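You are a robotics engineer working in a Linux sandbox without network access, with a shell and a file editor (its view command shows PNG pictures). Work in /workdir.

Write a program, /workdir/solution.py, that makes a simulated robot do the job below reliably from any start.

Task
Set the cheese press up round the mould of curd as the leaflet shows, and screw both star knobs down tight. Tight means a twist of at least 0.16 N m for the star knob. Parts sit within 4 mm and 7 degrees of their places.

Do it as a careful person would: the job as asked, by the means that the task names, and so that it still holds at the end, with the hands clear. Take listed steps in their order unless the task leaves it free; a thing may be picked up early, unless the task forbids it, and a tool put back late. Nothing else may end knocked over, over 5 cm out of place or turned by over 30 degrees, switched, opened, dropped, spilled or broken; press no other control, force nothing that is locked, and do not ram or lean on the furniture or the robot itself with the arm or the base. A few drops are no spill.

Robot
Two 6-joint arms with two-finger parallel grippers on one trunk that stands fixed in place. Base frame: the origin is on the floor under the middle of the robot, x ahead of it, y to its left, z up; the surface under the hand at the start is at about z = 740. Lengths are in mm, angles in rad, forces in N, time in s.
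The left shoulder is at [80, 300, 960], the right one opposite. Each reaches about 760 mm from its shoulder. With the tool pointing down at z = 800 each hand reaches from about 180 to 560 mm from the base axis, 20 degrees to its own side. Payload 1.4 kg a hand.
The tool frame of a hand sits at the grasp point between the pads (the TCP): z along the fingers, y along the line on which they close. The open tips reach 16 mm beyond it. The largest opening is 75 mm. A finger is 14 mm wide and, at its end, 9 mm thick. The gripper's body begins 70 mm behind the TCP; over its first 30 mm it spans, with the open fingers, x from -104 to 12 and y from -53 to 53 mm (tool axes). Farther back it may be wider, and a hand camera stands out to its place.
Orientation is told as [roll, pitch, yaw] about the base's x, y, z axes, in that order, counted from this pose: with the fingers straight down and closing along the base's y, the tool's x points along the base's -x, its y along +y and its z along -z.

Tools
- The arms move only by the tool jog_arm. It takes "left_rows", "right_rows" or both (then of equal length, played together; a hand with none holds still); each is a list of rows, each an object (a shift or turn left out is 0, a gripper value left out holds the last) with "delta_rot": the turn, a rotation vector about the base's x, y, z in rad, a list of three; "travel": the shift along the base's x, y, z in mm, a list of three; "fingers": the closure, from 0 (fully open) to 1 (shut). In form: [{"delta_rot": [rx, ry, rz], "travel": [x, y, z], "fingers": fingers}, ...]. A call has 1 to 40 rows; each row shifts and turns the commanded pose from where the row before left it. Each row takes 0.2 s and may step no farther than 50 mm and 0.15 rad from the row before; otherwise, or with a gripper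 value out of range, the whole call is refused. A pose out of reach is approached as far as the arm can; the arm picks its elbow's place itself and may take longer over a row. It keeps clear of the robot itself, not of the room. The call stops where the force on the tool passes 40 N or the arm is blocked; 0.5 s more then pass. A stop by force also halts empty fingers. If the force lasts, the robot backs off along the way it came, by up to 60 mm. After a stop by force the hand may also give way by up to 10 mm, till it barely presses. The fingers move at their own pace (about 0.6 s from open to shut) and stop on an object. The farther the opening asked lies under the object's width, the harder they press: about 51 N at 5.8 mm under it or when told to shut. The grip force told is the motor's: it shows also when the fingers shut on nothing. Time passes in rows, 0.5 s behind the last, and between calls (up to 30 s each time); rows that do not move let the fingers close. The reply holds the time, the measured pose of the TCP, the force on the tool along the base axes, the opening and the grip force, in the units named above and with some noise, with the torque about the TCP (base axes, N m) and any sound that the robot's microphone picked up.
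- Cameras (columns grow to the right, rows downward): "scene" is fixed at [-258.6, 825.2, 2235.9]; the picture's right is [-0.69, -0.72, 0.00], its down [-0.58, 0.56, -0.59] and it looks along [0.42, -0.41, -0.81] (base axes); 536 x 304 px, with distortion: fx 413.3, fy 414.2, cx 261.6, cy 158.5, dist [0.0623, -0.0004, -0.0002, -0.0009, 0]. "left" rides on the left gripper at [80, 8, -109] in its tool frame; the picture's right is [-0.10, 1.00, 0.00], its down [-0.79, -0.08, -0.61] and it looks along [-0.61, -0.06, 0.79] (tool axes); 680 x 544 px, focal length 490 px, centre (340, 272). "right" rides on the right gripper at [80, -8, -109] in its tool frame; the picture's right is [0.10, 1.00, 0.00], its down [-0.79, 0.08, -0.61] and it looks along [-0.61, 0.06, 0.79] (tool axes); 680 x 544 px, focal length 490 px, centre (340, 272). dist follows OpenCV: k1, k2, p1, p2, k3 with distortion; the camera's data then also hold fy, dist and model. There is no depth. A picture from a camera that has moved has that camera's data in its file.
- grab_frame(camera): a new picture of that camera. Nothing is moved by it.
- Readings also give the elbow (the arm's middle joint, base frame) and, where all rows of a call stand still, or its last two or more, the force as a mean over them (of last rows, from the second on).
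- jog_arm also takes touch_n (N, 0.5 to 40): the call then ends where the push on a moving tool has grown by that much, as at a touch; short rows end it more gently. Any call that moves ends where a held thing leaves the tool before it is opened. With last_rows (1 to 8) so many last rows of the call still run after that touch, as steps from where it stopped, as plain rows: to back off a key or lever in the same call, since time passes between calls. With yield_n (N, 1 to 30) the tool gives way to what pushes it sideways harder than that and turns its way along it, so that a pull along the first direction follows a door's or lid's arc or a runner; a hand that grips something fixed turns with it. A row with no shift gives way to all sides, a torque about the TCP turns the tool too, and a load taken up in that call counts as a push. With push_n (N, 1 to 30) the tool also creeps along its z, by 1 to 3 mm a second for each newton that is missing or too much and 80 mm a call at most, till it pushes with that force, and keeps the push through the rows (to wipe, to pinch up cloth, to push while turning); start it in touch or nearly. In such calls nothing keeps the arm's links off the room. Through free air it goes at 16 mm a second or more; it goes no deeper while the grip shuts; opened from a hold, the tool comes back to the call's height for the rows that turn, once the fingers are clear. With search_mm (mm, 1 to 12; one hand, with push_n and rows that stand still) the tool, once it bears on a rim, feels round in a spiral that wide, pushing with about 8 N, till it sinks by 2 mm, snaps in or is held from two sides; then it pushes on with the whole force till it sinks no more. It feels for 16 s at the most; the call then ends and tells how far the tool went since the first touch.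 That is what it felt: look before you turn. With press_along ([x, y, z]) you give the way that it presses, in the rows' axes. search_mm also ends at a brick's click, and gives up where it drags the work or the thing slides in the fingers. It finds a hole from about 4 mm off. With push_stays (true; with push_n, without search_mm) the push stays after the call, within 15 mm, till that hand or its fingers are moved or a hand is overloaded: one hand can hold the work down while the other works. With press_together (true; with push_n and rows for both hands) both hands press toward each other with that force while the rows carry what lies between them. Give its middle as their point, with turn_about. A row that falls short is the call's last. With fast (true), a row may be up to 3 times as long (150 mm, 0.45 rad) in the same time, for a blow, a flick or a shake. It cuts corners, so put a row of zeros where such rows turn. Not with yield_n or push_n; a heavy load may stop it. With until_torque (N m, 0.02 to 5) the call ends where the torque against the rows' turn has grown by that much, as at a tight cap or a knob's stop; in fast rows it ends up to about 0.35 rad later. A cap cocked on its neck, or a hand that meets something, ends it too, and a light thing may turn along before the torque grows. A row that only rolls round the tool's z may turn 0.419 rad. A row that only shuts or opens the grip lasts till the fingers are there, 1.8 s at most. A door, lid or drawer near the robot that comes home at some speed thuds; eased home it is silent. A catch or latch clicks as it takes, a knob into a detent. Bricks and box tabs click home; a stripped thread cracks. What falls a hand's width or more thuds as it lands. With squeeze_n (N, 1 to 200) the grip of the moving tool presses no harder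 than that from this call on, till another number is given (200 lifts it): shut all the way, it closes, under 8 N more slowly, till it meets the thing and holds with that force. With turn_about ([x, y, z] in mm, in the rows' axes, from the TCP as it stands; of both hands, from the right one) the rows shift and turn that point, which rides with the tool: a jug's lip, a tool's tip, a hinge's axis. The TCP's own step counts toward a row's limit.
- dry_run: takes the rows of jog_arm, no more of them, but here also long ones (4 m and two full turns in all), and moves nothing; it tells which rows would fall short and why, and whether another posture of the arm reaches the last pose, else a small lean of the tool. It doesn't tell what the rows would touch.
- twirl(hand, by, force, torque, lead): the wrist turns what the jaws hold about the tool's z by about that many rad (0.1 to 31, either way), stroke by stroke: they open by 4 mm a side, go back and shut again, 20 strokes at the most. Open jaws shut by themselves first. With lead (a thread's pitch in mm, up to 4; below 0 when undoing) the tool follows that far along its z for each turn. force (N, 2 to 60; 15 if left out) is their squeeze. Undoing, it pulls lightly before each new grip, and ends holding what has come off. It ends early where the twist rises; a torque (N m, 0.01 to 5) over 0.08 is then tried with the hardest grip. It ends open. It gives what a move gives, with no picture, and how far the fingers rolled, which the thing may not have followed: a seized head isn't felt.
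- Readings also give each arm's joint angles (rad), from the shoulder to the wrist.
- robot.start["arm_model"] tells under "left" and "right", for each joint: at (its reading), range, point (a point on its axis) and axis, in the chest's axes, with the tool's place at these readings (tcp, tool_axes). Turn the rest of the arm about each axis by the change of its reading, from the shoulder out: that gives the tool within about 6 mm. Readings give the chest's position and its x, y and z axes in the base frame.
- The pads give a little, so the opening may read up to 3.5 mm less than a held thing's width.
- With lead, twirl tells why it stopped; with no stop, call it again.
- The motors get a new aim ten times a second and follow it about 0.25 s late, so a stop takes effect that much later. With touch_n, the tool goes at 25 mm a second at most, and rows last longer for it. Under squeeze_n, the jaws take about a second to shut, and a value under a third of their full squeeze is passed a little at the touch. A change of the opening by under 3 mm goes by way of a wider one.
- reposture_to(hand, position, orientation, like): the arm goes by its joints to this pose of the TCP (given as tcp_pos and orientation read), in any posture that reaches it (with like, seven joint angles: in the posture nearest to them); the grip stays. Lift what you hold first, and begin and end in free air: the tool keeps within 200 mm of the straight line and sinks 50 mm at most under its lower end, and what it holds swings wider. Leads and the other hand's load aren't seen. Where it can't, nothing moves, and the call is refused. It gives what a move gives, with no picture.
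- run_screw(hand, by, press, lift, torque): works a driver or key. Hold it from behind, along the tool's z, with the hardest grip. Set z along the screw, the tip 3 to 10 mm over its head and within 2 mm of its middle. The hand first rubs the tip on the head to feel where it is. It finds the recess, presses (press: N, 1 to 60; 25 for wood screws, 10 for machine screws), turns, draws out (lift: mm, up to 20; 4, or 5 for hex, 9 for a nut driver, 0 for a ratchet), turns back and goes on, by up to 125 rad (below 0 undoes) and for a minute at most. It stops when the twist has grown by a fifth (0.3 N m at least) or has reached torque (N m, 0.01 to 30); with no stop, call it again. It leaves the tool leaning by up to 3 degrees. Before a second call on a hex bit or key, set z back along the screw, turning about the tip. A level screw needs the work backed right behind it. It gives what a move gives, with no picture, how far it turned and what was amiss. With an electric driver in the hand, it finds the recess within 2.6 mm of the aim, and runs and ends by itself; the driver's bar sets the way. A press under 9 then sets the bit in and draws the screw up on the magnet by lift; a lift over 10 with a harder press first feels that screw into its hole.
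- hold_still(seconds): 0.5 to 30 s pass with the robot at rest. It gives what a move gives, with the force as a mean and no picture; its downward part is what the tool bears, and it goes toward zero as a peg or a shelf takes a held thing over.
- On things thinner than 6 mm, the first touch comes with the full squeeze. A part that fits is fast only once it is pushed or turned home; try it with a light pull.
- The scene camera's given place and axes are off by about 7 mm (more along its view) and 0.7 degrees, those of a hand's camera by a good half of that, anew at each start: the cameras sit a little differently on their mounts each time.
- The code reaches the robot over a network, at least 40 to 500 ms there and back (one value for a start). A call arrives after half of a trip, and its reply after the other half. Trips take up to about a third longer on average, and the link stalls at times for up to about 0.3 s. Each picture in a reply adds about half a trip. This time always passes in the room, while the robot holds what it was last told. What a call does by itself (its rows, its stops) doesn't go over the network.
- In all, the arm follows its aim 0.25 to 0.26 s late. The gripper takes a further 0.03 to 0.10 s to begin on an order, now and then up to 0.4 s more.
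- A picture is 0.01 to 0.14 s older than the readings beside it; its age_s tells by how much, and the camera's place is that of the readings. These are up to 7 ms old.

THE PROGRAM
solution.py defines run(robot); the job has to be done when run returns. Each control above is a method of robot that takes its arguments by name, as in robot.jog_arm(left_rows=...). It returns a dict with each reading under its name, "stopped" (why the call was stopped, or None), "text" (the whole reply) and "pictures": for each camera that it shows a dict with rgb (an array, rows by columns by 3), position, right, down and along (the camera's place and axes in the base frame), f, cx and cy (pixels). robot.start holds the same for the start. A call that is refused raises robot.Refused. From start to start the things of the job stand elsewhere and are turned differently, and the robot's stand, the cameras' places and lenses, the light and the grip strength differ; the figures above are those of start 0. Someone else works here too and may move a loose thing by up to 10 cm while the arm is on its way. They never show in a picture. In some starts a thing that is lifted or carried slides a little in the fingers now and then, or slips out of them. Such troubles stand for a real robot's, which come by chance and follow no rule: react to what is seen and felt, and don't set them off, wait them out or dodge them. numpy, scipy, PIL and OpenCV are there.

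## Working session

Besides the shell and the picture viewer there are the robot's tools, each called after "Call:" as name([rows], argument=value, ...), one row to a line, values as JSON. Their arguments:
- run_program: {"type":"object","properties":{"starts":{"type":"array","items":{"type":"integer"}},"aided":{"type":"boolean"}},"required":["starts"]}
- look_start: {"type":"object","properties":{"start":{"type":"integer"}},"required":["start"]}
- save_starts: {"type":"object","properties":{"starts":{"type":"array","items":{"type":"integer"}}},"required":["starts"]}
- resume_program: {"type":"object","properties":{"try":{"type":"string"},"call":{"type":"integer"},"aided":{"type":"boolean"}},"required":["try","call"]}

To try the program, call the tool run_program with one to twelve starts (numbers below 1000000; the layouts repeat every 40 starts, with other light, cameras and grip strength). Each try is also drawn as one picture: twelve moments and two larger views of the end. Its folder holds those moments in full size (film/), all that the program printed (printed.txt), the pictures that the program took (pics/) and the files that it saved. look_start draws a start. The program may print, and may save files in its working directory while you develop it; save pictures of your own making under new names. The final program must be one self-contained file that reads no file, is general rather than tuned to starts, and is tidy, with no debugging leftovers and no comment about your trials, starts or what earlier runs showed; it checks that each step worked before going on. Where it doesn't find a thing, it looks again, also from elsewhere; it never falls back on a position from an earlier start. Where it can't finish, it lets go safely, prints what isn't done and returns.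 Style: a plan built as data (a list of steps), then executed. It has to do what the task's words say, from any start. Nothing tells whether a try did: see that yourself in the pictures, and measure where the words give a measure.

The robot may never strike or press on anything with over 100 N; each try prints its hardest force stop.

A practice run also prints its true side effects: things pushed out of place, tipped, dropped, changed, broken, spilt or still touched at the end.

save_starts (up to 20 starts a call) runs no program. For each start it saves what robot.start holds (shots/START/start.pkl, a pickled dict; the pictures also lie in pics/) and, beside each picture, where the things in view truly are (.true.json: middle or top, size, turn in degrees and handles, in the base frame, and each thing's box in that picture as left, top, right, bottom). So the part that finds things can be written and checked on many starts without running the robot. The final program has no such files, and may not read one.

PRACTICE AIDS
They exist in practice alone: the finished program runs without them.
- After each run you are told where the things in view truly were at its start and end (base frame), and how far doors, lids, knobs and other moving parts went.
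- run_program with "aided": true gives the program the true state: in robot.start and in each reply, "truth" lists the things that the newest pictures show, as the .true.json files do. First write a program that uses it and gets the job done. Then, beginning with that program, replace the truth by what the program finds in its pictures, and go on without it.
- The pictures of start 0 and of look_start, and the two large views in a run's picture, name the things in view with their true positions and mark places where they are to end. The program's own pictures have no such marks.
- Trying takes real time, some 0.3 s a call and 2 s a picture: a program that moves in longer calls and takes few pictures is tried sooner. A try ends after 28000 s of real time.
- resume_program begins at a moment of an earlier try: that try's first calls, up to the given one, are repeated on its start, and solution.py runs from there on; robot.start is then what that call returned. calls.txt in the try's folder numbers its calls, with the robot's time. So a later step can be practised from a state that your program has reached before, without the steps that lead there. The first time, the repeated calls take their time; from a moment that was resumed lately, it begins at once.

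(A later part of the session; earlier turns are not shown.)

```bash
cd /workdir; cat src/i_hand.py src/c_parts.py src/f_find.py
```

```text
# ---------------------------------------------------------------- one arm

class Hand:
    """An arm with its gripper and camera. Its poses are those that the tool truly has."""

    def __init__(self, robot, side, room):
        self.robot, self.side, self.room = robot, side, room
        self.note(robot.start)
        self.model = ArmModel(side)
        self.grey = table_grey(robot.start["pictures"][side]["rgb"])
        self.load = self.held = None  # the thing in the grip, and its pose in the tool's frame
        self.grip = None  # the tool's pose on that thing, as it was planned
        self.rest = Pose(np.array([330, 390 * SIDES[side], 1010.0]), tool_axes(0, 20 * DEG))

    def note(self, reply):
        axes = Rotation.from_euler("xyz", reply[self.side + "_orientation"]).as_matrix() @ FINGERS_DOWN
        self.reading = Pose(np.array(reply[self.side + "_tcp_pos"], float), axes)
        self.joints, self.opening = joints_for(self.side, self.reading), reply[self.side + "_gripper_width"]

    @property
    def pose(self):
        return self.model.true_tool(self.joints)

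    def view_of(self, picture):
        return View(picture, self.model, self.joints, self.opening, self.grey)

    def look(self):
        return self.view_of(self.robot.grab_frame(camera=self.side)["pictures"][self.side])

    def jog(self, rows, **options):
        """Plays rows; returns why they were stopped, if they were."""
        for first in range(0, len(rows), 40):
            reply = self.robot.jog_arm(**{self.side + "_rows": rows[first:first + 40]}, **options)
            self.note(reply)
            if self.load and (self.opening < 0.4 * self.load.part.width or "left the tool" in (reply["stopped"] or "")):
                self.lose_load()
            if reply["stopped"]:
                return reply["stopped"]
        return None

    def lose_load(self):
        thing, self.load = self.load, None
        self.room.things.remove(thing)
        self.room.lost[thing.part] = (self.pose @ self.held).p * LEVEL + UP * TABLE
        raise Trouble(f"the {thing.part.name} slipped out of the {self.side} hand")

    def rows(self, poses, since=None):
        """Rows through the poses. They count from where the tool is, which makes up for its lag, or from since."""
        aims = forward(self.side, self.model.joints(stacked([since or self.pose, *poses])))[0]
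        return [{"travel": (aims.p[k + 1] - aims.p[k]).tolist(), "delta_rot": rotvec(aims.R[k + 1] @ aims.R[k].T).tolist()}
                for k in range(len(poses))]

    def push(self, *corners, step=30, **options):
        """Moves through the corners; returns why it stopped early, if it did."""
        poses = [pose for a, b in zip([self.pose, *corners], corners) for pose in [*a.way_to(b, step, 0.11), b]]
        return self.jog(self.rows(poses), **options)

    def creep(self, goal, step=4, patience=14):
        """Moves gently up or down the vertical through goal, from which something may keep it; returns the miss.

        The joints' friction lets the tool drift, so each step is aimed afresh. Once the tool has been held back by
        patience in all, it eases off.
        """
        strain, way = np.zeros(6), UP * np.sign(self.pose.p[2] - goal.p[2])
        while (self.pose.p - goal.p) @ way > 1.5:
            aim = goal.shifted(way * max((self.pose.p - goal.p) @ way - step, -1))
            if self.push(aim, step=4, touch_n=15):
                break
            strain, miss = strain + self.model.joints(aim) - self.joints, self.pose.p - goal.p
            if self.off(self.model.true_tool(self.joints + strain)) > patience:
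                self.push(self.model.true_tool(self.joints - 0.7 * strain))
                return miss
        return self.pose.p - goal.p

    def sweep(self, arc, opening, pace=0.14, **options):
        """Sets the fingers and follows an arc from its first pose on; returns why it stopped early, if it did."""
        poses = [pose for a, b in zip(arc, arc[1:]) for pose in a.way_to(b, 30, pace)]
        return self.jog([{"fingers": 1 - opening / 75}, *self.rows(poses, arc[0]), {}], **options)

    def off(self, pose):
        return np.linalg.norm(pose.p - self.pose.p)

    def at_height(self, z):
        return self.pose.shifted(UP * (z - self.pose.p[2]))

    def move(self, *corners, **options):
        """Moves through free air."""
        stopped = self.push(*corners, **options)
        for _ in range(2):
            if not stopped and self.off(corners[-1]) > 7:
                self.push(corners[-1], touch_n=14)
        if stopped or self.off(corners[-1]) > 12:
            raise Trouble(f"the {self.side} hand was stopped: {stopped or 'something is in its way'}")

    def settle(self, pose, within):
        for _ in range(2):
            if self.off(pose) > within:
                self.move(pose)

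    def open_to(self, opening, **options):
        return self.jog([{"fingers": 1 - opening / 75}, {}], **options)

    def travel(self, goal, opening=None):
        """Takes the hand and its load to a pose by a way that touches nothing."""
        balls = hand_balls(self.side, self.opening)
        if self.load:
            balls = with_load(balls, self.load.part, self.held)
        corners = route(self.model, self.pose, goal, balls, self.room.obstacles(self.load) + [TABLE_TOP])
        if not corners:
            raise Trouble(f"the {self.side} hand has no clear way")
        self.move(*corners, step=25 if self.load else 38)
        if opening and not self.load and abs(opening - self.opening) > 1:
            self.open_to(opening)

    def look_at(self, point, yaw, tilt, distance, roll=0.0, without=None):
        """A view of a point, as near as may be from the wished direction; None if the arm has none."""
        for tool in islice(viewpoints(self.model, self.room, point, yaw, tilt, distance, roll, without), 3):
            try:
                self.travel(tool, 75)
                return self.look()
            except Trouble:
                continue
        return None

    def park(self):
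        if self.off(self.rest) > 30:
            self.travel(self.rest)


# ---------------------------------------------------------------- the gripper, the press and its parts

FINGER_BACK = np.array([[6, 2.1, 15.6], [4.6, 7.8, -10.3], [6.1, 18.6, -40.2]])
FINGER_FRONT = np.array([[6, 0, 15.6], [-6.4, 0, 15.5], [-24.1, 0.5, -3.7], [-48, 1.6, -34.7]])


def both_fingers(points, opening):
    return [(np.asarray(points) + [0, opening / 2, 0]) * [1, sign, 1] for sign in (1, -1)]


def finger_shape(opening):
    return Shape([], [path(edge) for line in (FINGER_BACK, FINGER_FRONT) for edge in both_fingers(line, opening)])


def gripper_pieces(side, opening):
    """Convex pieces that together cover what a hand's camera sees of its gripper."""
    tip = [*FINGER_BACK[:2], *FINGER_FRONT[:3]]
    root = [FINGER_BACK[1], FINGER_FRONT[2], (4.6, 0, -10.3), (-56, 1.9, -45), (7, 24, -53), (7, 24, -75), (7, 0, -75)]
    rack = np.array(list(product((8, -30), (opening / 2 - 37, opening / 2 + 24), (-60, -80))))
    return both_fingers(tip, opening) + both_fingers(root, opening) + [rack * [1, SIDES[side], 1]]


PALE_WOOD = ((28, 38), (0.26, 0.55), (0.45, 9))  # hue, saturation, brightness against the table's
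BOARD = np.array([69.7, 112, 21.8])
RODS, ROD_TOP, BLOCK_TOP = [(0, 88), (0, -88)], 212.0, 133.0
PEGS, SCREWS = list(product((47.4, -47.4), repeat=2)), list(product((56, -56), (98, -98)))


def press_shape():
    board = Box(BOARD * [-1, -1, 0.1], BOARD)
    rods = [drum for at in RODS for drum in (Drum(4.9, 27, 160, at=at), Drum(4.6, 160, ROD_TOP, at=at))]
    flanges = [Drum(9, BOARD[2], 27, at=at) for at in RODS]
    pegs = [Drum(3.6, BOARD[2], 34, at=at) for at in PEGS]
    marks = [ring(r, z, at, 0.5) for r, z in ((9, 27), (3.3, ROD_TOP)) for at in RODS]
    marks += [ring(4, BOARD[2], at, 0.5) for at in SCREWS]
    rounds = rods + [Drum(3.6, BOARD[2], 30, at=at) for at in PEGS]
    return Shape([board, *rods, *flanges, *pegs], [board.edges(), *marks], rounds)


PRESS = press_shape()


@dataclass(eq=False)
class Part:
    """A kind of loose part: how it looks and how it is held."""
    name: str
    shape: Shape
    radius: float
    height: float
    colour: tuple  # hue, saturation and brightness ranges
    patch: tuple  # half length, half width and height of the patch that has this colour
    period: float  # the turn after which it looks the same; 0 if it is round
    width: float  # between the pads
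    grips: tuple  # where the pads' middle goes, for a tool that heads along the part's x
    count: int = 1

    @property
    def bulk(self):
        """The shape that the hands keep clear of."""
        return Shape([Drum(self.radius, 0, self.height)], []) if self.radius < 25 else self.shape


def tray_shape():
    wall = Drum(62, 0, 21.6, 58)
    ribs = [Box((45.3, -2, 5), (58, 2, 12.6), upright(0, 0, 0, k * 60 * DEG)) for k in range(6)]
    rings = [ring(62, 21.6), ring(58, 21.6), ring(62, 1.8, weight=0.4), ring(58, 5, weight=0.5)]
    return Shape([wall, Drum(62, 0, 5), *ribs], rings + [rib.edges(5) * [1, 1, 1, 1, 1, 1, 0.4] for rib in ribs], [wall])


def mould_shape():
    wall = Drum(44, 0, 77.5, 40.3)
    rings = [ring(44, 77.5), ring(41.4, 77.5, weight=0.6), ring(44, 1.8), ring(40.3, 51, weight=0.4)]
    return Shape([wall, Drum(44, 0, 51)], rings, [wall])


def follower_shape():
    disc, stem = Drum(38.8, 0, 10.8), Drum(11.7, 10.8, 41.3)
    rings = [ring(38.8, 10.8), ring(38.8, 1.5), ring(11.7, 10.8), ring(7.2, 46)]
    return Shape([disc, stem, Drum(7.2, 10.8, 46)], rings, [disc, stem])


def bar_shape():
    bar = Box((-106, -17.8, 0), (106, 17.8, 17.7))
    return Shape([bar], [bar.edges()] + [ring(r, 17.7, at[::-1]) for at in RODS for r in (9.7, 7.8)])


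def sleeve(radius, low, high, bore=0.0):
    drum = Drum(radius, low, high, bore)
    return Shape([drum], [ring(radius, low), ring(radius, high)] + [ring(bore, high)] * bool(bore), [drum])


def leaflet_shape():
    """An A3 sheet on a wedge, in the sheet's own frame, with the large picture of the press from above."""
    frames = [[(0, y0, z0), (0, y1, z0), (0, y1, z1), (0, y0, z1), (0, y0, z0)]
              for y0, y1, z0, z1 in ((-210, 210, 2, 297), (-155, -44, 12, 81))]
    return Shape([Box((0, -210, 0), (180, 210, 297))], [path(frames[0], 12), path(frames[1], 5)])


LEAFLET, LEAFLET_LEAN = leaflet_shape(), Pose(np.zeros(3), turn([0, 27 * DEG, 0]))
DARK_WOOD, YELLOW = ((10, 28), (0.25, 0.7), (0.1, 9)), ((33, 58), (0.5, 1), (0.2, 9))
TRAY = Part("whey tray", tray_shape(), 62, 22, ((213, 236), (0.28, 1), (0.1, 9)), (62, 62, 14), 60 * DEG,
            4, ((-4, 60, 18.5), (-4, -60, 18.5)))
MOULD = Part("mould", mould_shape(), 44, 78, ((24, 56), (0.09, 0.3), (0.4, 9)), (38, 38, 66), 0,
             4, ((-2, 42, 70), (-2, -42, 70), (4, 41, 73), (4, -41, 73)))
FOLLOWER = Part("follower", follower_shape(), 39, 46, YELLOW, (39, 39, 8), 0, 22.5, ((0, 0, 35),))
BLOCK = Part("pusher block", sleeve(25.7, 0.5, 41.5), 26, 42, DARK_WOOD, (26, 26, 21), 0, 52, ((0, 0, 28), (0, 0, 34)))
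BAR = Part("bar", bar_shape(), 108, 18, DARK_WOOD, (106, 18, 14), np.pi,
           36, ((0, 0, 14), (-30, 0, 14), (-55, 0, 14), (-85, 0, 14)))
SPRING = Part("spring", Coil(8.6, 1.65, -0.7, 32.7, 6), 11, 32, ((90, 170), (0.16, 1), (0.1, 9)), (11, 11, 16),
              2 * np.pi, 21, ((0, 0, 21), (-3, 0, 28)), count=2)
COLLAR = Part("collar", sleeve(14.4, 0, 15.8, 6.9), 14.5, 16, YELLOW, (14, 14, 8), 0,
              29, ((0, 0, 14), (-3, 0, 16)), count=2)
KNOB = Part("star knob", Star(21, 10.4, 12.3, 27.6), 21, 28, ((0, 360), (0, 0.35), (0, 0.68)), (19, 19, 20),
            60 * DEG, 38, ((4, 0, 19), (0, 0, 23)), count=2)


# ---------------------------------------------------------------- finding parts

GRID = 3.0
TABLE_GRID = np.stack(np.meshgrid(np.arange(150, 880, GRID), np.arange(-640, 640, GRID), TABLE), -1)[:, :, 0]


def colour_spots(view, part, others):
    """Rough poses of patches on the table that have the part's colour and size, the likeliest first."""
    length, width, height = part.patch
    pixels = view.project(TABLE_GRID + UP * height)
    seen = sample(view.free, pixels)
    coloured = sample(in_colour(view.hsv, part.colour).astype(np.float32), pixels) * seen
    reach = GRID * np.ceil((length + 24) / GRID)
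    around = np.stack(np.meshgrid(*[np.arange(-reach, reach + 1, GRID)] * 2, 0.0), -1)[:, :, 0]
    yaws, scores = np.arange(0, 180, 4 if length > width else 180) * DEG, []
    for yaw in yaws:
        if length > width:
            beyond = (np.abs(around @ yawed(yaw))[..., :2] - [length, width]).max(-1)
        else:
            beyond = np.linalg.norm(around, axis=-1) - width
        inside, rim = beyond < 0, (beyond > 4) & (beyond < 14 + height / 4)
        kernel = (inside / inside.sum() - 0.9 * rim / rim.sum()).astype(np.float32)
        scores.append(cv2.filter2D(coloured, -1, kernel, borderType=cv2.BORDER_CONSTANT))
    score, spots = np.max(scores, axis=0), []
    for _ in range(10):
        cell = np.unravel_index(score.argmax(), score.shape)
        if score[cell] < 0.3:
            break
        spot = Pose(TABLE_GRID[cell], yawed(yaws[np.argmax([s[cell] for s in scores])]))
        score[np.linalg.norm(TABLE_GRID - spot.p, axis=-1) < length + 12] = 0
        if not any(body.hides(view.camera.p, spot.p[None] + UP * height)[0] for body in others):
            spots.append(spot)
    return spots


def colour_fill(coloured, view, body, others):
    """How much more of the coloured pixels there are within a body's outline than just outside."""
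    def filled(pixels):
        return cv2.fillConvexPoly(np.zeros_like(coloured), cv2.convexHull(pixels.round().astype(np.int32)), 1)

    whole = filled(view.project(body.pose.world(body.shape.edges(body.pose.local(view.camera.p))[:, :3])))
    pixels, free = view.outline(body, others)[1], view.free.astype(np.uint8)
    if len(pixels) < 6:
        return 0.0
    inside, outside = filled(pixels), cv2.dilate(whole, np.ones((15, 15))) - cv2.dilate(whole, np.ones((5, 5)))
    return cv2.mean(coloured, inside & free)[0] - cv2.mean(coloured, outside & free)[0]


def share_in_sight(view, body, others):
    """How much of a body's outline is neither hidden by other things nor outside the picture."""
    points = body.pose.world(body.shape.edges(body.pose.local(view.camera.p))[:, :3])
    return view.shows(points[~body.hides(view.camera.p, points)], others).mean()


def all_ways_round(part, pose):
    """A pose, and those of the same part turned about its axis."""
    count = {SPRING: 8, TRAY: 4, KNOB: 4}.get(part, 1)
    return [spun(pose, part.period * k / count) for k in range(count)]


def resting_spread(part, doubt):
    return [doubt, doubt, min(1 + doubt / 3, 2.5), 0.003, 0.003, {BAR: 0.006 * doubt, SPRING: 0.1}.get(part, 0.1 * part.period)]


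def match_part(view, part, guesses, spread, others, frame=None):
    """The best match for a part within spread of the guessed poses; None if the picture does not show it there."""
    colour, coloured = part is not MOULD and part.colour, in_colour(view.hsv, part.colour)
    fills = [(colour_fill(coloured, view, Body(part.shape, match.pose), others) if colour else 0.45, match)
             for match in fit_widely(view, part.shape, guesses, spread, others, frame, colour)]
    fill, best = max(fills, key=lambda entry: entry[1].merit + 0.4 * entry[0])
    return best if best.score > 0.45 and best.score + fill > 1 and best.samples > 15 else None
```

```bash
cd /workdir; cat src/a_kin.py; cat dev/suffix.py; cat dev/mk.py; cat dev/rp.py
```

```text
"""Sets up the cheese press as its leaflet shows and screws both star knobs tight.

The hand cameras do all the finding. Each arm is first calibrated on the press itself; every part is then
measured on the table, again in the fingers, and against its place before it is lowered.
Lengths are in mm, angles in rad. A body's origin is the middle of its underside.
"""
from contextlib import suppress
from copy import copy
from dataclasses import dataclass
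from functools import lru_cache
from itertools import compress, islice, product

import cv2
import numpy as np
from scipy.optimize import least_squares
from scipy.sparse.csgraph import dijkstra
from scipy.spatial import ConvexHull
from scipy.spatial.transform import Rotation

TABLE = 740.0
AHEAD, LEFT, UP = np.eye(3)
LEVEL = AHEAD + LEFT  # as a factor, it keeps the level part of a vector
DEG = np.pi / 180
SIDES = {"left": 1, "right": -1}


class Trouble(Exception):
    """A step did not work out."""


# ---------------------------------------------------------------- geometry and kinematics

def unit(v):
    return v / np.linalg.norm(v, axis=-1, keepdims=True)


def dot(a, b):
    return (a * b).sum(-1, keepdims=True)


def turn(rotvec):
    return cv2.Rodrigues(np.asarray(rotvec, float))[0]


def rotvec(R):
    return Rotation.from_matrix(R).as_rotvec()


def yawed(angle):
    return turn(UP * angle)


def heading(v):
    return np.arctan2(v[1], v[0])


def wrap(angle, period=2 * np.pi):
    return (angle + period / 2) % period - period / 2


def lean(R):
    """The angle between a body's axis and the vertical."""
    return np.arccos(np.clip(R[2, 2], -1, 1))


FINGERS_DOWN = np.diag([-1.0, 1.0, -1.0])


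def tool_axes(yaw, tilt, roll=0.0):
    """The tool leaning by tilt from straight down toward the heading yaw, closing level unless rolled."""
    return yawed(yaw) @ turn([0, -tilt, 0]) @ yawed(roll) @ FINGERS_DOWN


@dataclass
class Pose:
    p: np.ndarray
    R: np.ndarray

    def __matmul__(self, other):
        return Pose(self.p + (self.R @ other.p[..., None])[..., 0], self.R @ other.R)

    def inverse(self):
        return Pose(-self.R.T @ self.p, self.R.T)

    def world(self, points):
        return np.asarray(points, float) @ self.R.T + self.p

    def local(self, points):
        return (points - self.p) @ self.R

    def shifted(self, by):
        return Pose(self.p + by, self.R)

    def swung(self, angle, centre):
        """Turned about the vertical through centre."""
        return Pose(centre + yawed(angle) @ (self.p - centre), yawed(angle) @ self.R)

    def way_to(self, other, step, angle_step):
        """Evenly spaced poses up to the other one."""
        shift, spin = other.p - self.p, rotvec(other.R @ self.R.T)
        n = int(np.ceil(max(np.linalg.norm(shift) / step, np.linalg.norm(spin) / angle_step, 1)))
        return [Pose(self.p + shift * k / n, turn(spin * k / n) @ self.R) for k in range(1, n + 1)]


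def upright(x, y, z=TABLE, yaw=0.0):
    return Pose(np.array([x, y, z], float), yawed(yaw))


def spun(pose, angle):
    """Turned about its own axis."""
    return Pose(pose.p, pose.R @ yawed(angle))


def stacked(poses):
    """Many poses as one, for working on all of them at once."""
    return Pose(np.array([pose.p for pose in poses]), np.array([pose.R for pose in poses]))


ORIGIN = upright(0, 0, 0)

UPPER_ARM, FOREARM, ELBOW_ZERO, WRIST = 264.0, 252.24, 0.2401, 74.0
TOOL_SIDE, TOOL_LENGTH = 44.0, 166.3
JOINT_LOW = np.array([-2.4, -1.3, 0.68, -1.45, 0.25, -1.95])
JOINT_HIGH = np.array([2.4, 1.9, 2.85, 1.45, 2.89, 1.95])
HOME_JOINTS = np.array([0, 0.473, 1.623, 1.049, np.pi / 2, 0])
SAG = np.array([0, 1.0e-3, 1.2e-3, 5e-3, 15e-3, 0])  # rad per N m of gravity torque


def arm_base(side):
    return np.array([60.0, 300.0 * SIDES[side], 960.0])


def forward(side, q):
    """The tool's pose, and the places of the elbow and both wrist joints."""
    s, q = SIDES[side], q.T[..., None]
    out, across = np.cos(q[0]) * AHEAD - s * np.sin(q[0]) * LEFT, s * np.sin(q[0]) * AHEAD + np.cos(q[0]) * LEFT
    fore, tilt = q[1] + q[2] - ELBOW_ZERO, np.pi - q[1] - q[2] - q[3]
    swing, roll = s * (q[4] - np.pi / 2), -s * q[5]
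    down, back = np.sin(tilt) * out - np.cos(tilt) * UP, -np.cos(tilt) * out - np.sin(tilt) * UP
    elbow = arm_base(side) + 20 * out + UPPER_ARM * (np.sin(q[1]) * out + np.cos(q[1]) * UP)
    wrist = elbow + FOREARM * (np.sin(fore) * out + np.cos(fore) * UP)
    knuckle = wrist + WRIST * down
    z, sideways = np.cos(swing) * down + np.sin(swing) * across, np.cos(swing) * across - np.sin(swing) * down
    x, y = np.cos(roll) * back + np.sin(roll) * sideways, np.cos(roll) * sideways - np.sin(roll) * back
    return Pose(knuckle + TOOL_LENGTH * z + TOOL_SIDE * x, np.stack([x, y, z], -1)), np.array([elbow, wrist, knuckle])


def joints_for(side, tool):
    """The joint angles for a tool pose; beyond the arm's length, those of the stretched arm."""
    s, (x, y, z) = SIDES[side], (tool.R[..., k] for k in range(3))
    knuckle = tool.p - TOOL_LENGTH * z - TOOL_SIDE * x - arm_base(side)
    azimuth = np.arctan2(dot(knuckle, LEFT), dot(knuckle, AHEAD))
    out, across = np.cos(azimuth) * AHEAD + np.sin(azimuth) * LEFT, np.cos(azimuth) * LEFT - np.sin(azimuth) * AHEAD
    tilt, swing = np.arctan2(dot(z, out), -dot(z, UP)), np.arcsin(dot(z, across).clip(-1, 1))
    a, b = dot(knuckle, out) - 20 - WRIST * np.sin(tilt), dot(knuckle, UP) + WRIST * np.cos(tilt)
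    bend = np.arccos(((a * a + b * b - UPPER_ARM ** 2 - FOREARM ** 2) / (2 * UPPER_ARM * FOREARM)).clip(-1, 1))
    shoulder = np.arctan2(a, b) - np.arctan2(FOREARM * np.sin(bend), UPPER_ARM + FOREARM * np.cos(bend))
    elbow, back = bend + ELBOW_ZERO, -np.cos(tilt) * out - np.sin(tilt) * UP
    return np.concatenate([-s * azimuth, shoulder, elbow, np.pi - tilt - shoulder - elbow, np.pi / 2 + s * swing,
                           -s * np.arctan2(-dot(back, y), dot(back, x))], -1)


def gravity_torques(q):
    q = q.T
    tilt, swing = np.pi - q[1] - q[2] - q[3], q[4] - np.pi / 2
    wrist = np.sin(tilt) * (0.94 + 0.52 * np.cos(swing))
    elbow, none = wrist + 4.8 * np.sin(q[1] + q[2] - ELBOW_ZERO), 0 * wrist
    return np.array([none, elbow + 7.8 * np.sin(q[1]), elbow, wrist, -0.52 * np.sin(swing) * np.cos(tilt), none]).T


class ArmModel:
    """Links what an arm reads to where its tool and camera truly are."""

    # The usual size and the spread of: the joints' offsets, the camera's shift and turn, the tool's error in the
    # home posture, the base's lean, and the tool's shift on the wrist
    USUAL = np.r_[np.zeros(12), -1.1, 0, 0.6, 0, -0.0175, 0.5, 0, -1.3]
    SPREAD = np.r_[0.007, 0.006, 0.007, 0.04, 0.03, 0.045, [3.5] * 3, [0.004] * 3, 1, 1, 1.3, 0.0045, 0.0065, [1.1] * 3]

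    def __init__(self, side):
        k = -SIDES[side]
        axes = np.array([[0.0976 * k, 0.9952, 0], [-0.7869, 0.0772 * k, -0.6122], [-0.6093, 0.0597 * k, 0.7907]])
        self.side = side
        self.given_mount = Pose(np.array([80, -7.8 * k, -109.2]), Rotation.from_matrix(axes.T).as_matrix())
        self.set_errors(self.USUAL)

    def set_errors(self, errors):
        self.errors, self.base, self.tip = errors, Pose(np.zeros(3), turn([*errors[15:17], 0])), upright(*errors[17:])
        self.base.p = errors[12:15] + forward(self.side, HOME_JOINTS)[0].p - self.true_tool(HOME_JOINTS).p
        self.mount = Pose(self.given_mount.p + errors[6:9], turn(errors[9:12]) @ self.given_mount.R)

    def true_tool(self, q):
        return self.base @ forward(self.side, q + self.errors[:6] + SAG * gravity_torques(q))[0] @ self.tip

    def true_joints(self, true_tool):
        return joints_for(self.side, self.base.inverse() @ true_tool @ self.tip.inverse())

    def joints(self, true_tool):
        """The joint readings at which the tool truly has this pose."""
        q = self.true_joints(true_tool) - self.errors[:6]
        return q - SAG * gravity_torques(q - SAG * gravity_torques(q))


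# ================= development only
import sys, pickle, time, traceback, os
np.set_printoptions(linewidth=200, suppress=True, precision=1)
TAP = None
class Tap:
    def __init__(s, robot, n=0):
        s.r, s.start, s.Refused, s.n, s.log = robot, robot.start, robot.Refused, n, [('start', {}, robot.start)]
    def __getattr__(s, name):
        def call(**kw):
            r = getattr(s.r, name)(**kw); s.n += 1; s.log.append((name, kw, r)); s.last = r
            return r
        return call
LINES = []
def say(*a):
    LINES.append(f'[{TAP.n}] ' + ' '.join(str(x) for x in a)); open('lines.txt', 'a').write(LINES[-1]+'\n')
def ps(p): return f"{p.p.round(1)} y{heading(p.R[:,0])/DEG:.1f} l{lean(p.R)/DEG:.1f}"
def draw(v, bodies, crop=340, pad=30, gamma=.7):
    img = (255*(v.rgb[:, :, ::-1]/255.)**gamma).astype(np.uint8)
    U = [v.outline(b, o)[1] for b, o in bodies]; o = np.zeros(2); z = 0.5
    if crop and U and len(U[0]):
        lo, hi = U[0].min(0), U[0].max(0); r = int((hi-lo).max()/2+pad); o = ((lo+hi)/2-r).round(); z = crop/(2*r)
        img = cv2.warpAffine(img, np.array([[1, 0, -o[0]], [0, 1, -o[1]]]), (2*r, 2*r))
    img = cv2.resize(img, None, fx=z, fy=z, interpolation=cv2.INTER_CUBIC if z > 1 else cv2.INTER_AREA)
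    for k, uu in enumerate(U):
        for u in uu: cv2.circle(img, tuple((((u-o+.5)*z-.5)*16).round().astype(int).tolist()), 12, [(0, 0, 255), (0, 200, 0), (255, 0, 255)][min(k, 2)], -1, cv2.LINE_AA, 4)
    return img[::-1, ::-1].copy()
def shot(v, tag, bodies, **kw):
    os.makedirs('ov', exist_ok=True); cv2.imwrite(f'ov/{TAP.n:03d}_{tag}.png', draw(v, bodies, **kw))
def patch(owner, name):
    def deco(f):
        old = owner[name] if isinstance(owner, dict) else getattr(owner, name)
        new = lambda *a, **k: f(old, *a, **k)
        if isinstance(owner, dict): owner[name] = new
        else: setattr(owner, name, new)
    return deco
@patch(View, '__init__')
def _(old, s, pic, *a): old(s, pic, *a); s.rgb = pic['rgb']
@patch(Hand, 'push')
def _(old, s, *c, **k):
    r = old(s, *c, **k); d = TAP.last
    say('  mv', s.side[0], len(c), c[-1].p.round(0), 'err', s.pose.p-c[-1].p, rotvec(s.pose.R@c[-1].R.T)/DEG, 'F', d[s.side+'_wrist_force'], 'w', s.opening, (r or '')[:75], 'OUT' if 'out of reach' in d['text'] else '')
    return r
@patch(Hand, 'open_to')
def _(old, s, o, **k):
    r = old(s, o, **k); say('  open', s.side[0], o, '->', s.opening, TAP.last[s.side+'_finger_force'], r or ''); return r
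LASTFIT = []
@patch(globals(), 'fit')
def _(old, *a, **k):
    m = old(*a, **k); LASTFIT.append(m); del LASTFIT[:-30]; return m
LASTM = [None]
@patch(globals(), 'match_part')
def _(old, v, part, g, spread, others, frame=None):
    LASTFIT.clear(); m = old(v, part, g, spread, others, frame); b = m or max(LASTFIT, key=lambda m: m.merit)
    b.fill = colour_fill(in_colour(v.hsv, part.colour), v, Body(part.shape, b.pose), others); b.txt = f'sc {b.score:.2f} fill {b.fill:.2f} n{b.samples}' + ('' if m else ' REJECTED'); LASTM[0] = b
    if sys._getframe(2).f_code.co_name == 'take':
        say(' match', part.name, ps(b.pose), 'shift', b.pose.p-g[0].p, b.txt); shot(v, 'match', [(Body(part.shape, b.pose), others)])
    return m
@patch(globals(), 'plan_carry')
def _(old, m, room, th, goal, *a):
    t0 = time.time(); c, e = old(m, room, th, goal, *a)
    say('plan', th.part.name, ps(th.pose), c and f"{c.side} tilt {c.manner[2]/DEG:.0f} at {c.manner[1]} cost {c.cost:.1f} yaw {heading(c.take.tool.R[:,1])/DEG-90:.0f}>{heading(c.leave.tool.R[:,1])/DEG-90:.0f}", 'direct' if e is goal else e and ps(e), f'{time.time()-t0:.0f}s')
    return c, e
@patch(Hand, 'sweep')
def _(old, s, arc, o, *a, **k):
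    r = old(s, arc, o, *a, **k); d = TAP.last
    say('  sweep', s.side[0], 'turn' if o == 0 else 'back', len(arc), 'err', s.pose.p-arc[-1].p, 'yaw %.0f/%.0f' % tuple(wrap(heading(p.R[:,1])-np.pi/2)/DEG for p in (s.pose, arc[-1])), 'F', d[s.side+'_wrist_force'], 'T', d[s.side+'_torque'], 'w', s.opening, (r or '')[:70])
    return r
@patch(Hand, 'note')
def _(old, s, r):
    old(s, r)
    if TAP and 'text' in r:
        for l in r['text'].split('\n'):
            if l and 'joints allow' not in l and not l.startswith(('t:', 'left_', 'right_', 'chest', 'stopped')): say('   TEXT', l[:200])
@patch(Job, 'lower')
def _(old, s, hand, tool, step):
    r = old(s, hand, tool, step); say('lower', hand.load.part.name, 'OK' if r else 'FAILED', hand.pose.p-tool.p); return r
@patch(Job, 'line_up')
def _(old, s, hand, near, goal, rise, aim):
    r = old(s, hand, near, goal, rise, aim); say('lined', hand.load.part.name, aim, hand.pose.p-r.p-UP*rise, 'tilt %.0f head %.0f' % (lean(-near.R)/DEG, wrap(heading(near.R[:,1])-np.pi/2)/DEG)); return r
@patch(Hand, 'creep')
def _(old, s, goal, **k):
    n = TAP.n; r = old(s, goal, **k); say(' creep', TAP.n-n, 'steps', r, 'then', s.pose.p-goal.p); return r
@patch(Job, 'sight_load')
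def _(old, s, hand, v, *a):
    h = hand.held; r = old(s, hand, v, *a)
    say(' load', 'shift', hand.held.p-h.p, 'turn', rotvec(hand.held.R@h.R.T)/DEG, LASTM[0].txt, truth_of(hand.load.part, (v.tool@hand.held).p))
    shot(v, 'load', [(Body(hand.load.part.shape, v.tool@hand.held), s.room.in_sight(hand.load))]); return r
@patch(Job, 'sight_assembly')
def _(old, s, v, load=()):
    LASTFIT.clear(); r = old(s, v, load); m = max(LASTFIT, key=lambda m: m.merit)
    say(' assembly', r.world(v.tool.p)-v.tool.p, f'{m.score:.2f} n{m.samples}')
    shot(v, 'assembly', [(Body(Group(s.room.assembly()), r), load)]+[(b, []) for b in load], crop=560, pad=60); return r
@patch(Job, 'sight_placed')
def _(old, s, v, th, g):
    r = old(s, v, th, g); m = LASTM[0]
    say('placed', th.part.name, 'was', ps(s.room.press.inverse()@th.pose), 'seen', r and ps(s.room.press.inverse()@r[0]), m.txt)
    shot(v, 'placed', [(Body(th.part.shape, m.pose), s.room.in_sight(th))], pad=60); return r
def truth_of(part, p):
    T = [t for t in TAP.last.get('truth') or [] if t['name'].split()[-1] == part.name.split()[-1]]
    if not T: return ''
    c = min((np.array(t['centre'])-UP*part.height/2 for t in T), key=lambda c: np.linalg.norm(c-p))
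    return f'est-true {p-c}'
@patch(Job, 'scan')
def _(old, s, v):
    t0 = time.time(); was = {t: t.pose for t in s.room.things}; old(s, v)
    say(' scan', f'{time.time()-t0:.0f}s', ' '.join(f"{'' if t in was else '+'}{t.part.name.split()[-1][:4]}({t.pose.p[0]:.0f},{t.pose.p[1]:.0f})~{t.doubt:.0f}" for t in s.room.things if was.get(t) is not t.pose), *[f'-{t.part.name}' for t in was if t not in s.room.things])
    shot(v, 'scan', [(t.body, s.room.in_sight(t)) for t in s.room.things], crop=0)
@patch(Trouble, '__init__')
def _(old, s, *a): old(s, *a); say('TROUBLE', *a)
def pk(p): return p and (p.p, p.R)
def unpk(t): return t and Pose(*t)
def keep(job, k):
    r = job.room
    pickle.dump(dict(n=TAP.n, k=k, press=pk(r.press), leaf=pk(r.fixtures[3].pose), things=[(t.part.name, pk(t.pose), t.doubt, t.fitted) for t in r.things],
        hands={sd: (0, h.model.errors, h.grey) for sd, h in job.hands.items()}, reply={a: b for a, b in next((e[2] for e in TAP.log[::-1] if 'left_tcp_pos' in e[2])).items() if a != 'pictures'}), open(f'state{k}.pkl', 'wb'))
    say('STATE', k)
def restore(robot, st):
    class R: start = dict(st['reply'], pictures={sd: dict(rgb=np.full((8, 8, 3), 150)) for sd in SIDES})
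    job = Job(R); job.robot = robot; r = job.room; r.press = unpk(st['press'])
    r.fixtures = [STAND, Body(PRESS, r.press), Body(NEIGHBOURS, r.press), Body(LEAFLET, unpk(st['leaf']))]
    r.things = [Thing([p for p in PARTS if p.name == n][0], unpk(p), d, f) for n, p, d, f in st['things']]
    for sd, h in job.hands.items():
        h.robot = robot; _, e, h.grey = st['hands'][sd]; h.model.set_errors(e)
    robot.log[0] = ('start', {}, st['reply'])
    return job
@patch(Job, 'do')
def _(old, s, step):
    k = [i for i, x in enumerate(PLAN) if x is step][0]
    keep(s, k)
    if k >= STOP: raise KeyboardInterrupt
    return old(s, step)
real_run = run
def run(robot):
    global TAP
    st = RESUME and pickle.loads(RESUME)
    TAP = Tap(robot, st['n'] if st else 0); t0 = time.process_time()
    try:
        if st:
            job = restore(TAP, st)
            if 'experiment' in globals(): experiment(job)
            else:
                for step in PLAN[st['k']:]: job.do(step)
                job.stand_back()
        else: real_run(TAP)
    except KeyboardInterrupt: pass
    except BaseException: say(traceback.format_exc()); print(traceback.format_exc()[-300:])
    pickle.dump([(a, b, dict(c, pictures={k: {x: y for x, y in p.items() if x != 'rgb'} for k, p in (c.get('pictures') or {}).items()})) for a, b, c in TAP.log], open('log.pkl', 'wb'))
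    print('calls', TAP.n, 'cpu', round(time.process_time()-t0), 'troubles', len([l for l in LINES if 'TROUBLE' in l]))
"""mk.py [stop=N] [resume=runs/xxx/stateK.pkl] [exp=file] [final]"""
import sys,glob,pickle
a=dict(x.split('=') if '=' in x else (x,1) for x in sys.argv[1:])
s=''.join(open(f).read() for f in sorted(glob.glob('/workdir/src/*.py')))
if 'final' not in a:
    r=open(a['resume'],'rb').read() if 'resume' in a else None
    s+=f"\nSTOP={a.get('stop',99)}\nRESUME={r!r}\n"+open('/workdir/dev/suffix.py').read()+(open(a['exp']).read() if 'exp' in a else '')
    if r: print('resume at call',pickle.loads(r)['n'])
compile(s,'solution.py','exec');open(a.get('out','/workdir/solution.py'),'w').write(s)
"""offline access to a run: from rp import *; R=Run('008'); R.view(53)"""
from fin import *
from PIL import Image
import os
class Run:
    def __init__(s,d):
        s.d=d if '/' in d else sorted(glob.glob(f'/workdir/runs/{d}*'))[-1];s.L=pickle.load(open(s.d+'/log.pkl','rb'))
        S=[pickle.load(open(f,'rb')) for f in glob.glob(s.d+'/state*.pkl')];g={}
        exec([l for l in open(s.d+'/solution.py') if l.startswith('RESUME=')][0],g);s.n0=0
        if g['RESUME']: S.append(pickle.loads(g['RESUME']));s.n0=S[-1]['n']
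        s.S=S=sorted(S,key=lambda x:x['n'])
        own=[i+s.n0 for i,e in enumerate(s.L) if e[0]=='grab_frame'];F=sorted(glob.glob(s.d+'/pics/*.png'),key=lambda f:int(f.split('/')[-1].split('_')[0]))
        s.files=dict(zip(own[::-1],F[::-1]));s.M={};s.grey={}
        if S:
            st=S[0]
            s.press=s.press0=Pose(*st['press'])
            for sd,(q,e,g) in st['hands'].items(): s.M[sd]=ArmModel(sd);s.M[sd].set_errors(np.r_[e,np.zeros(20-len(e))]);s.grey[sd]=g
            if len(e)<20: s.recal()
    def recal(s):
        f=s.d+'/recal.pkl'
        if not os.path.exists(f):
            S=[]
            for sd in SIDES:
                ns=[n for n in sorted(s.files) if s.L[n][1]['camera']==sd and n<24];k=0
                for n in ns:
                    v=s.view(n);x=sight_press(v,s.press)
                    if x and k<5: S.append(x);k+=1
                S+=[x for x in (sight_fingers(s.view(n)) for n in ns[:3]) if x][:2]
            p,ms=calibrate(list(s.M.values()),S,s.press);pickle.dump((p.p,p.R,{sd:m.errors for sd,m in s.M.items()}),open(f,'wb'))
        p,R,E=pickle.load(open(f,'rb'));s.press=Pose(p,R)
        for sd in SIDES: s.M[sd].set_errors(E[sd])
    def room(s,n):
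        st=[x for x in s.S if x['n']<=n][-1];r=Room();r.press=s.press
        r.fixtures=[STAND,Body(PRESS,r.press),Body(NEIGHBOURS,r.press),Body(LEAFLET,Pose(*st['leaf']))]
        r.things=[Thing([p for p in PARTS if p.name==nm][0],s.press@s.press0.inverse()@Pose(*p),d,f) for nm,p,d,f in st['things']];return r
    def reply(s,n): return next(e[2] for e in s.L[n-s.n0::-1] if 'left_tcp_pos' in e[2])
    def joints(s,n,sd): return joints_for(sd,reading(s.reply(n),sd))
    def view(s,n):
        e=s.L[n-s.n0];sd=e[1]['camera'];r=s.reply(n);pic=dict(e[2]['pictures'][sd],rgb=np.array(Image.open(s.files[n]).convert('RGB')))
        v=View(pic,s.M[sd],s.joints(n,sd),r[sd+'_gripper_width'],s.grey[sd]);v.rgb=pic['rgb'];return v
def ps(p): return f"{p.p.round(1)} y{heading(p.R[:,0])/DEG:.1f} l{lean(p.R)/DEG:.1f}"
```

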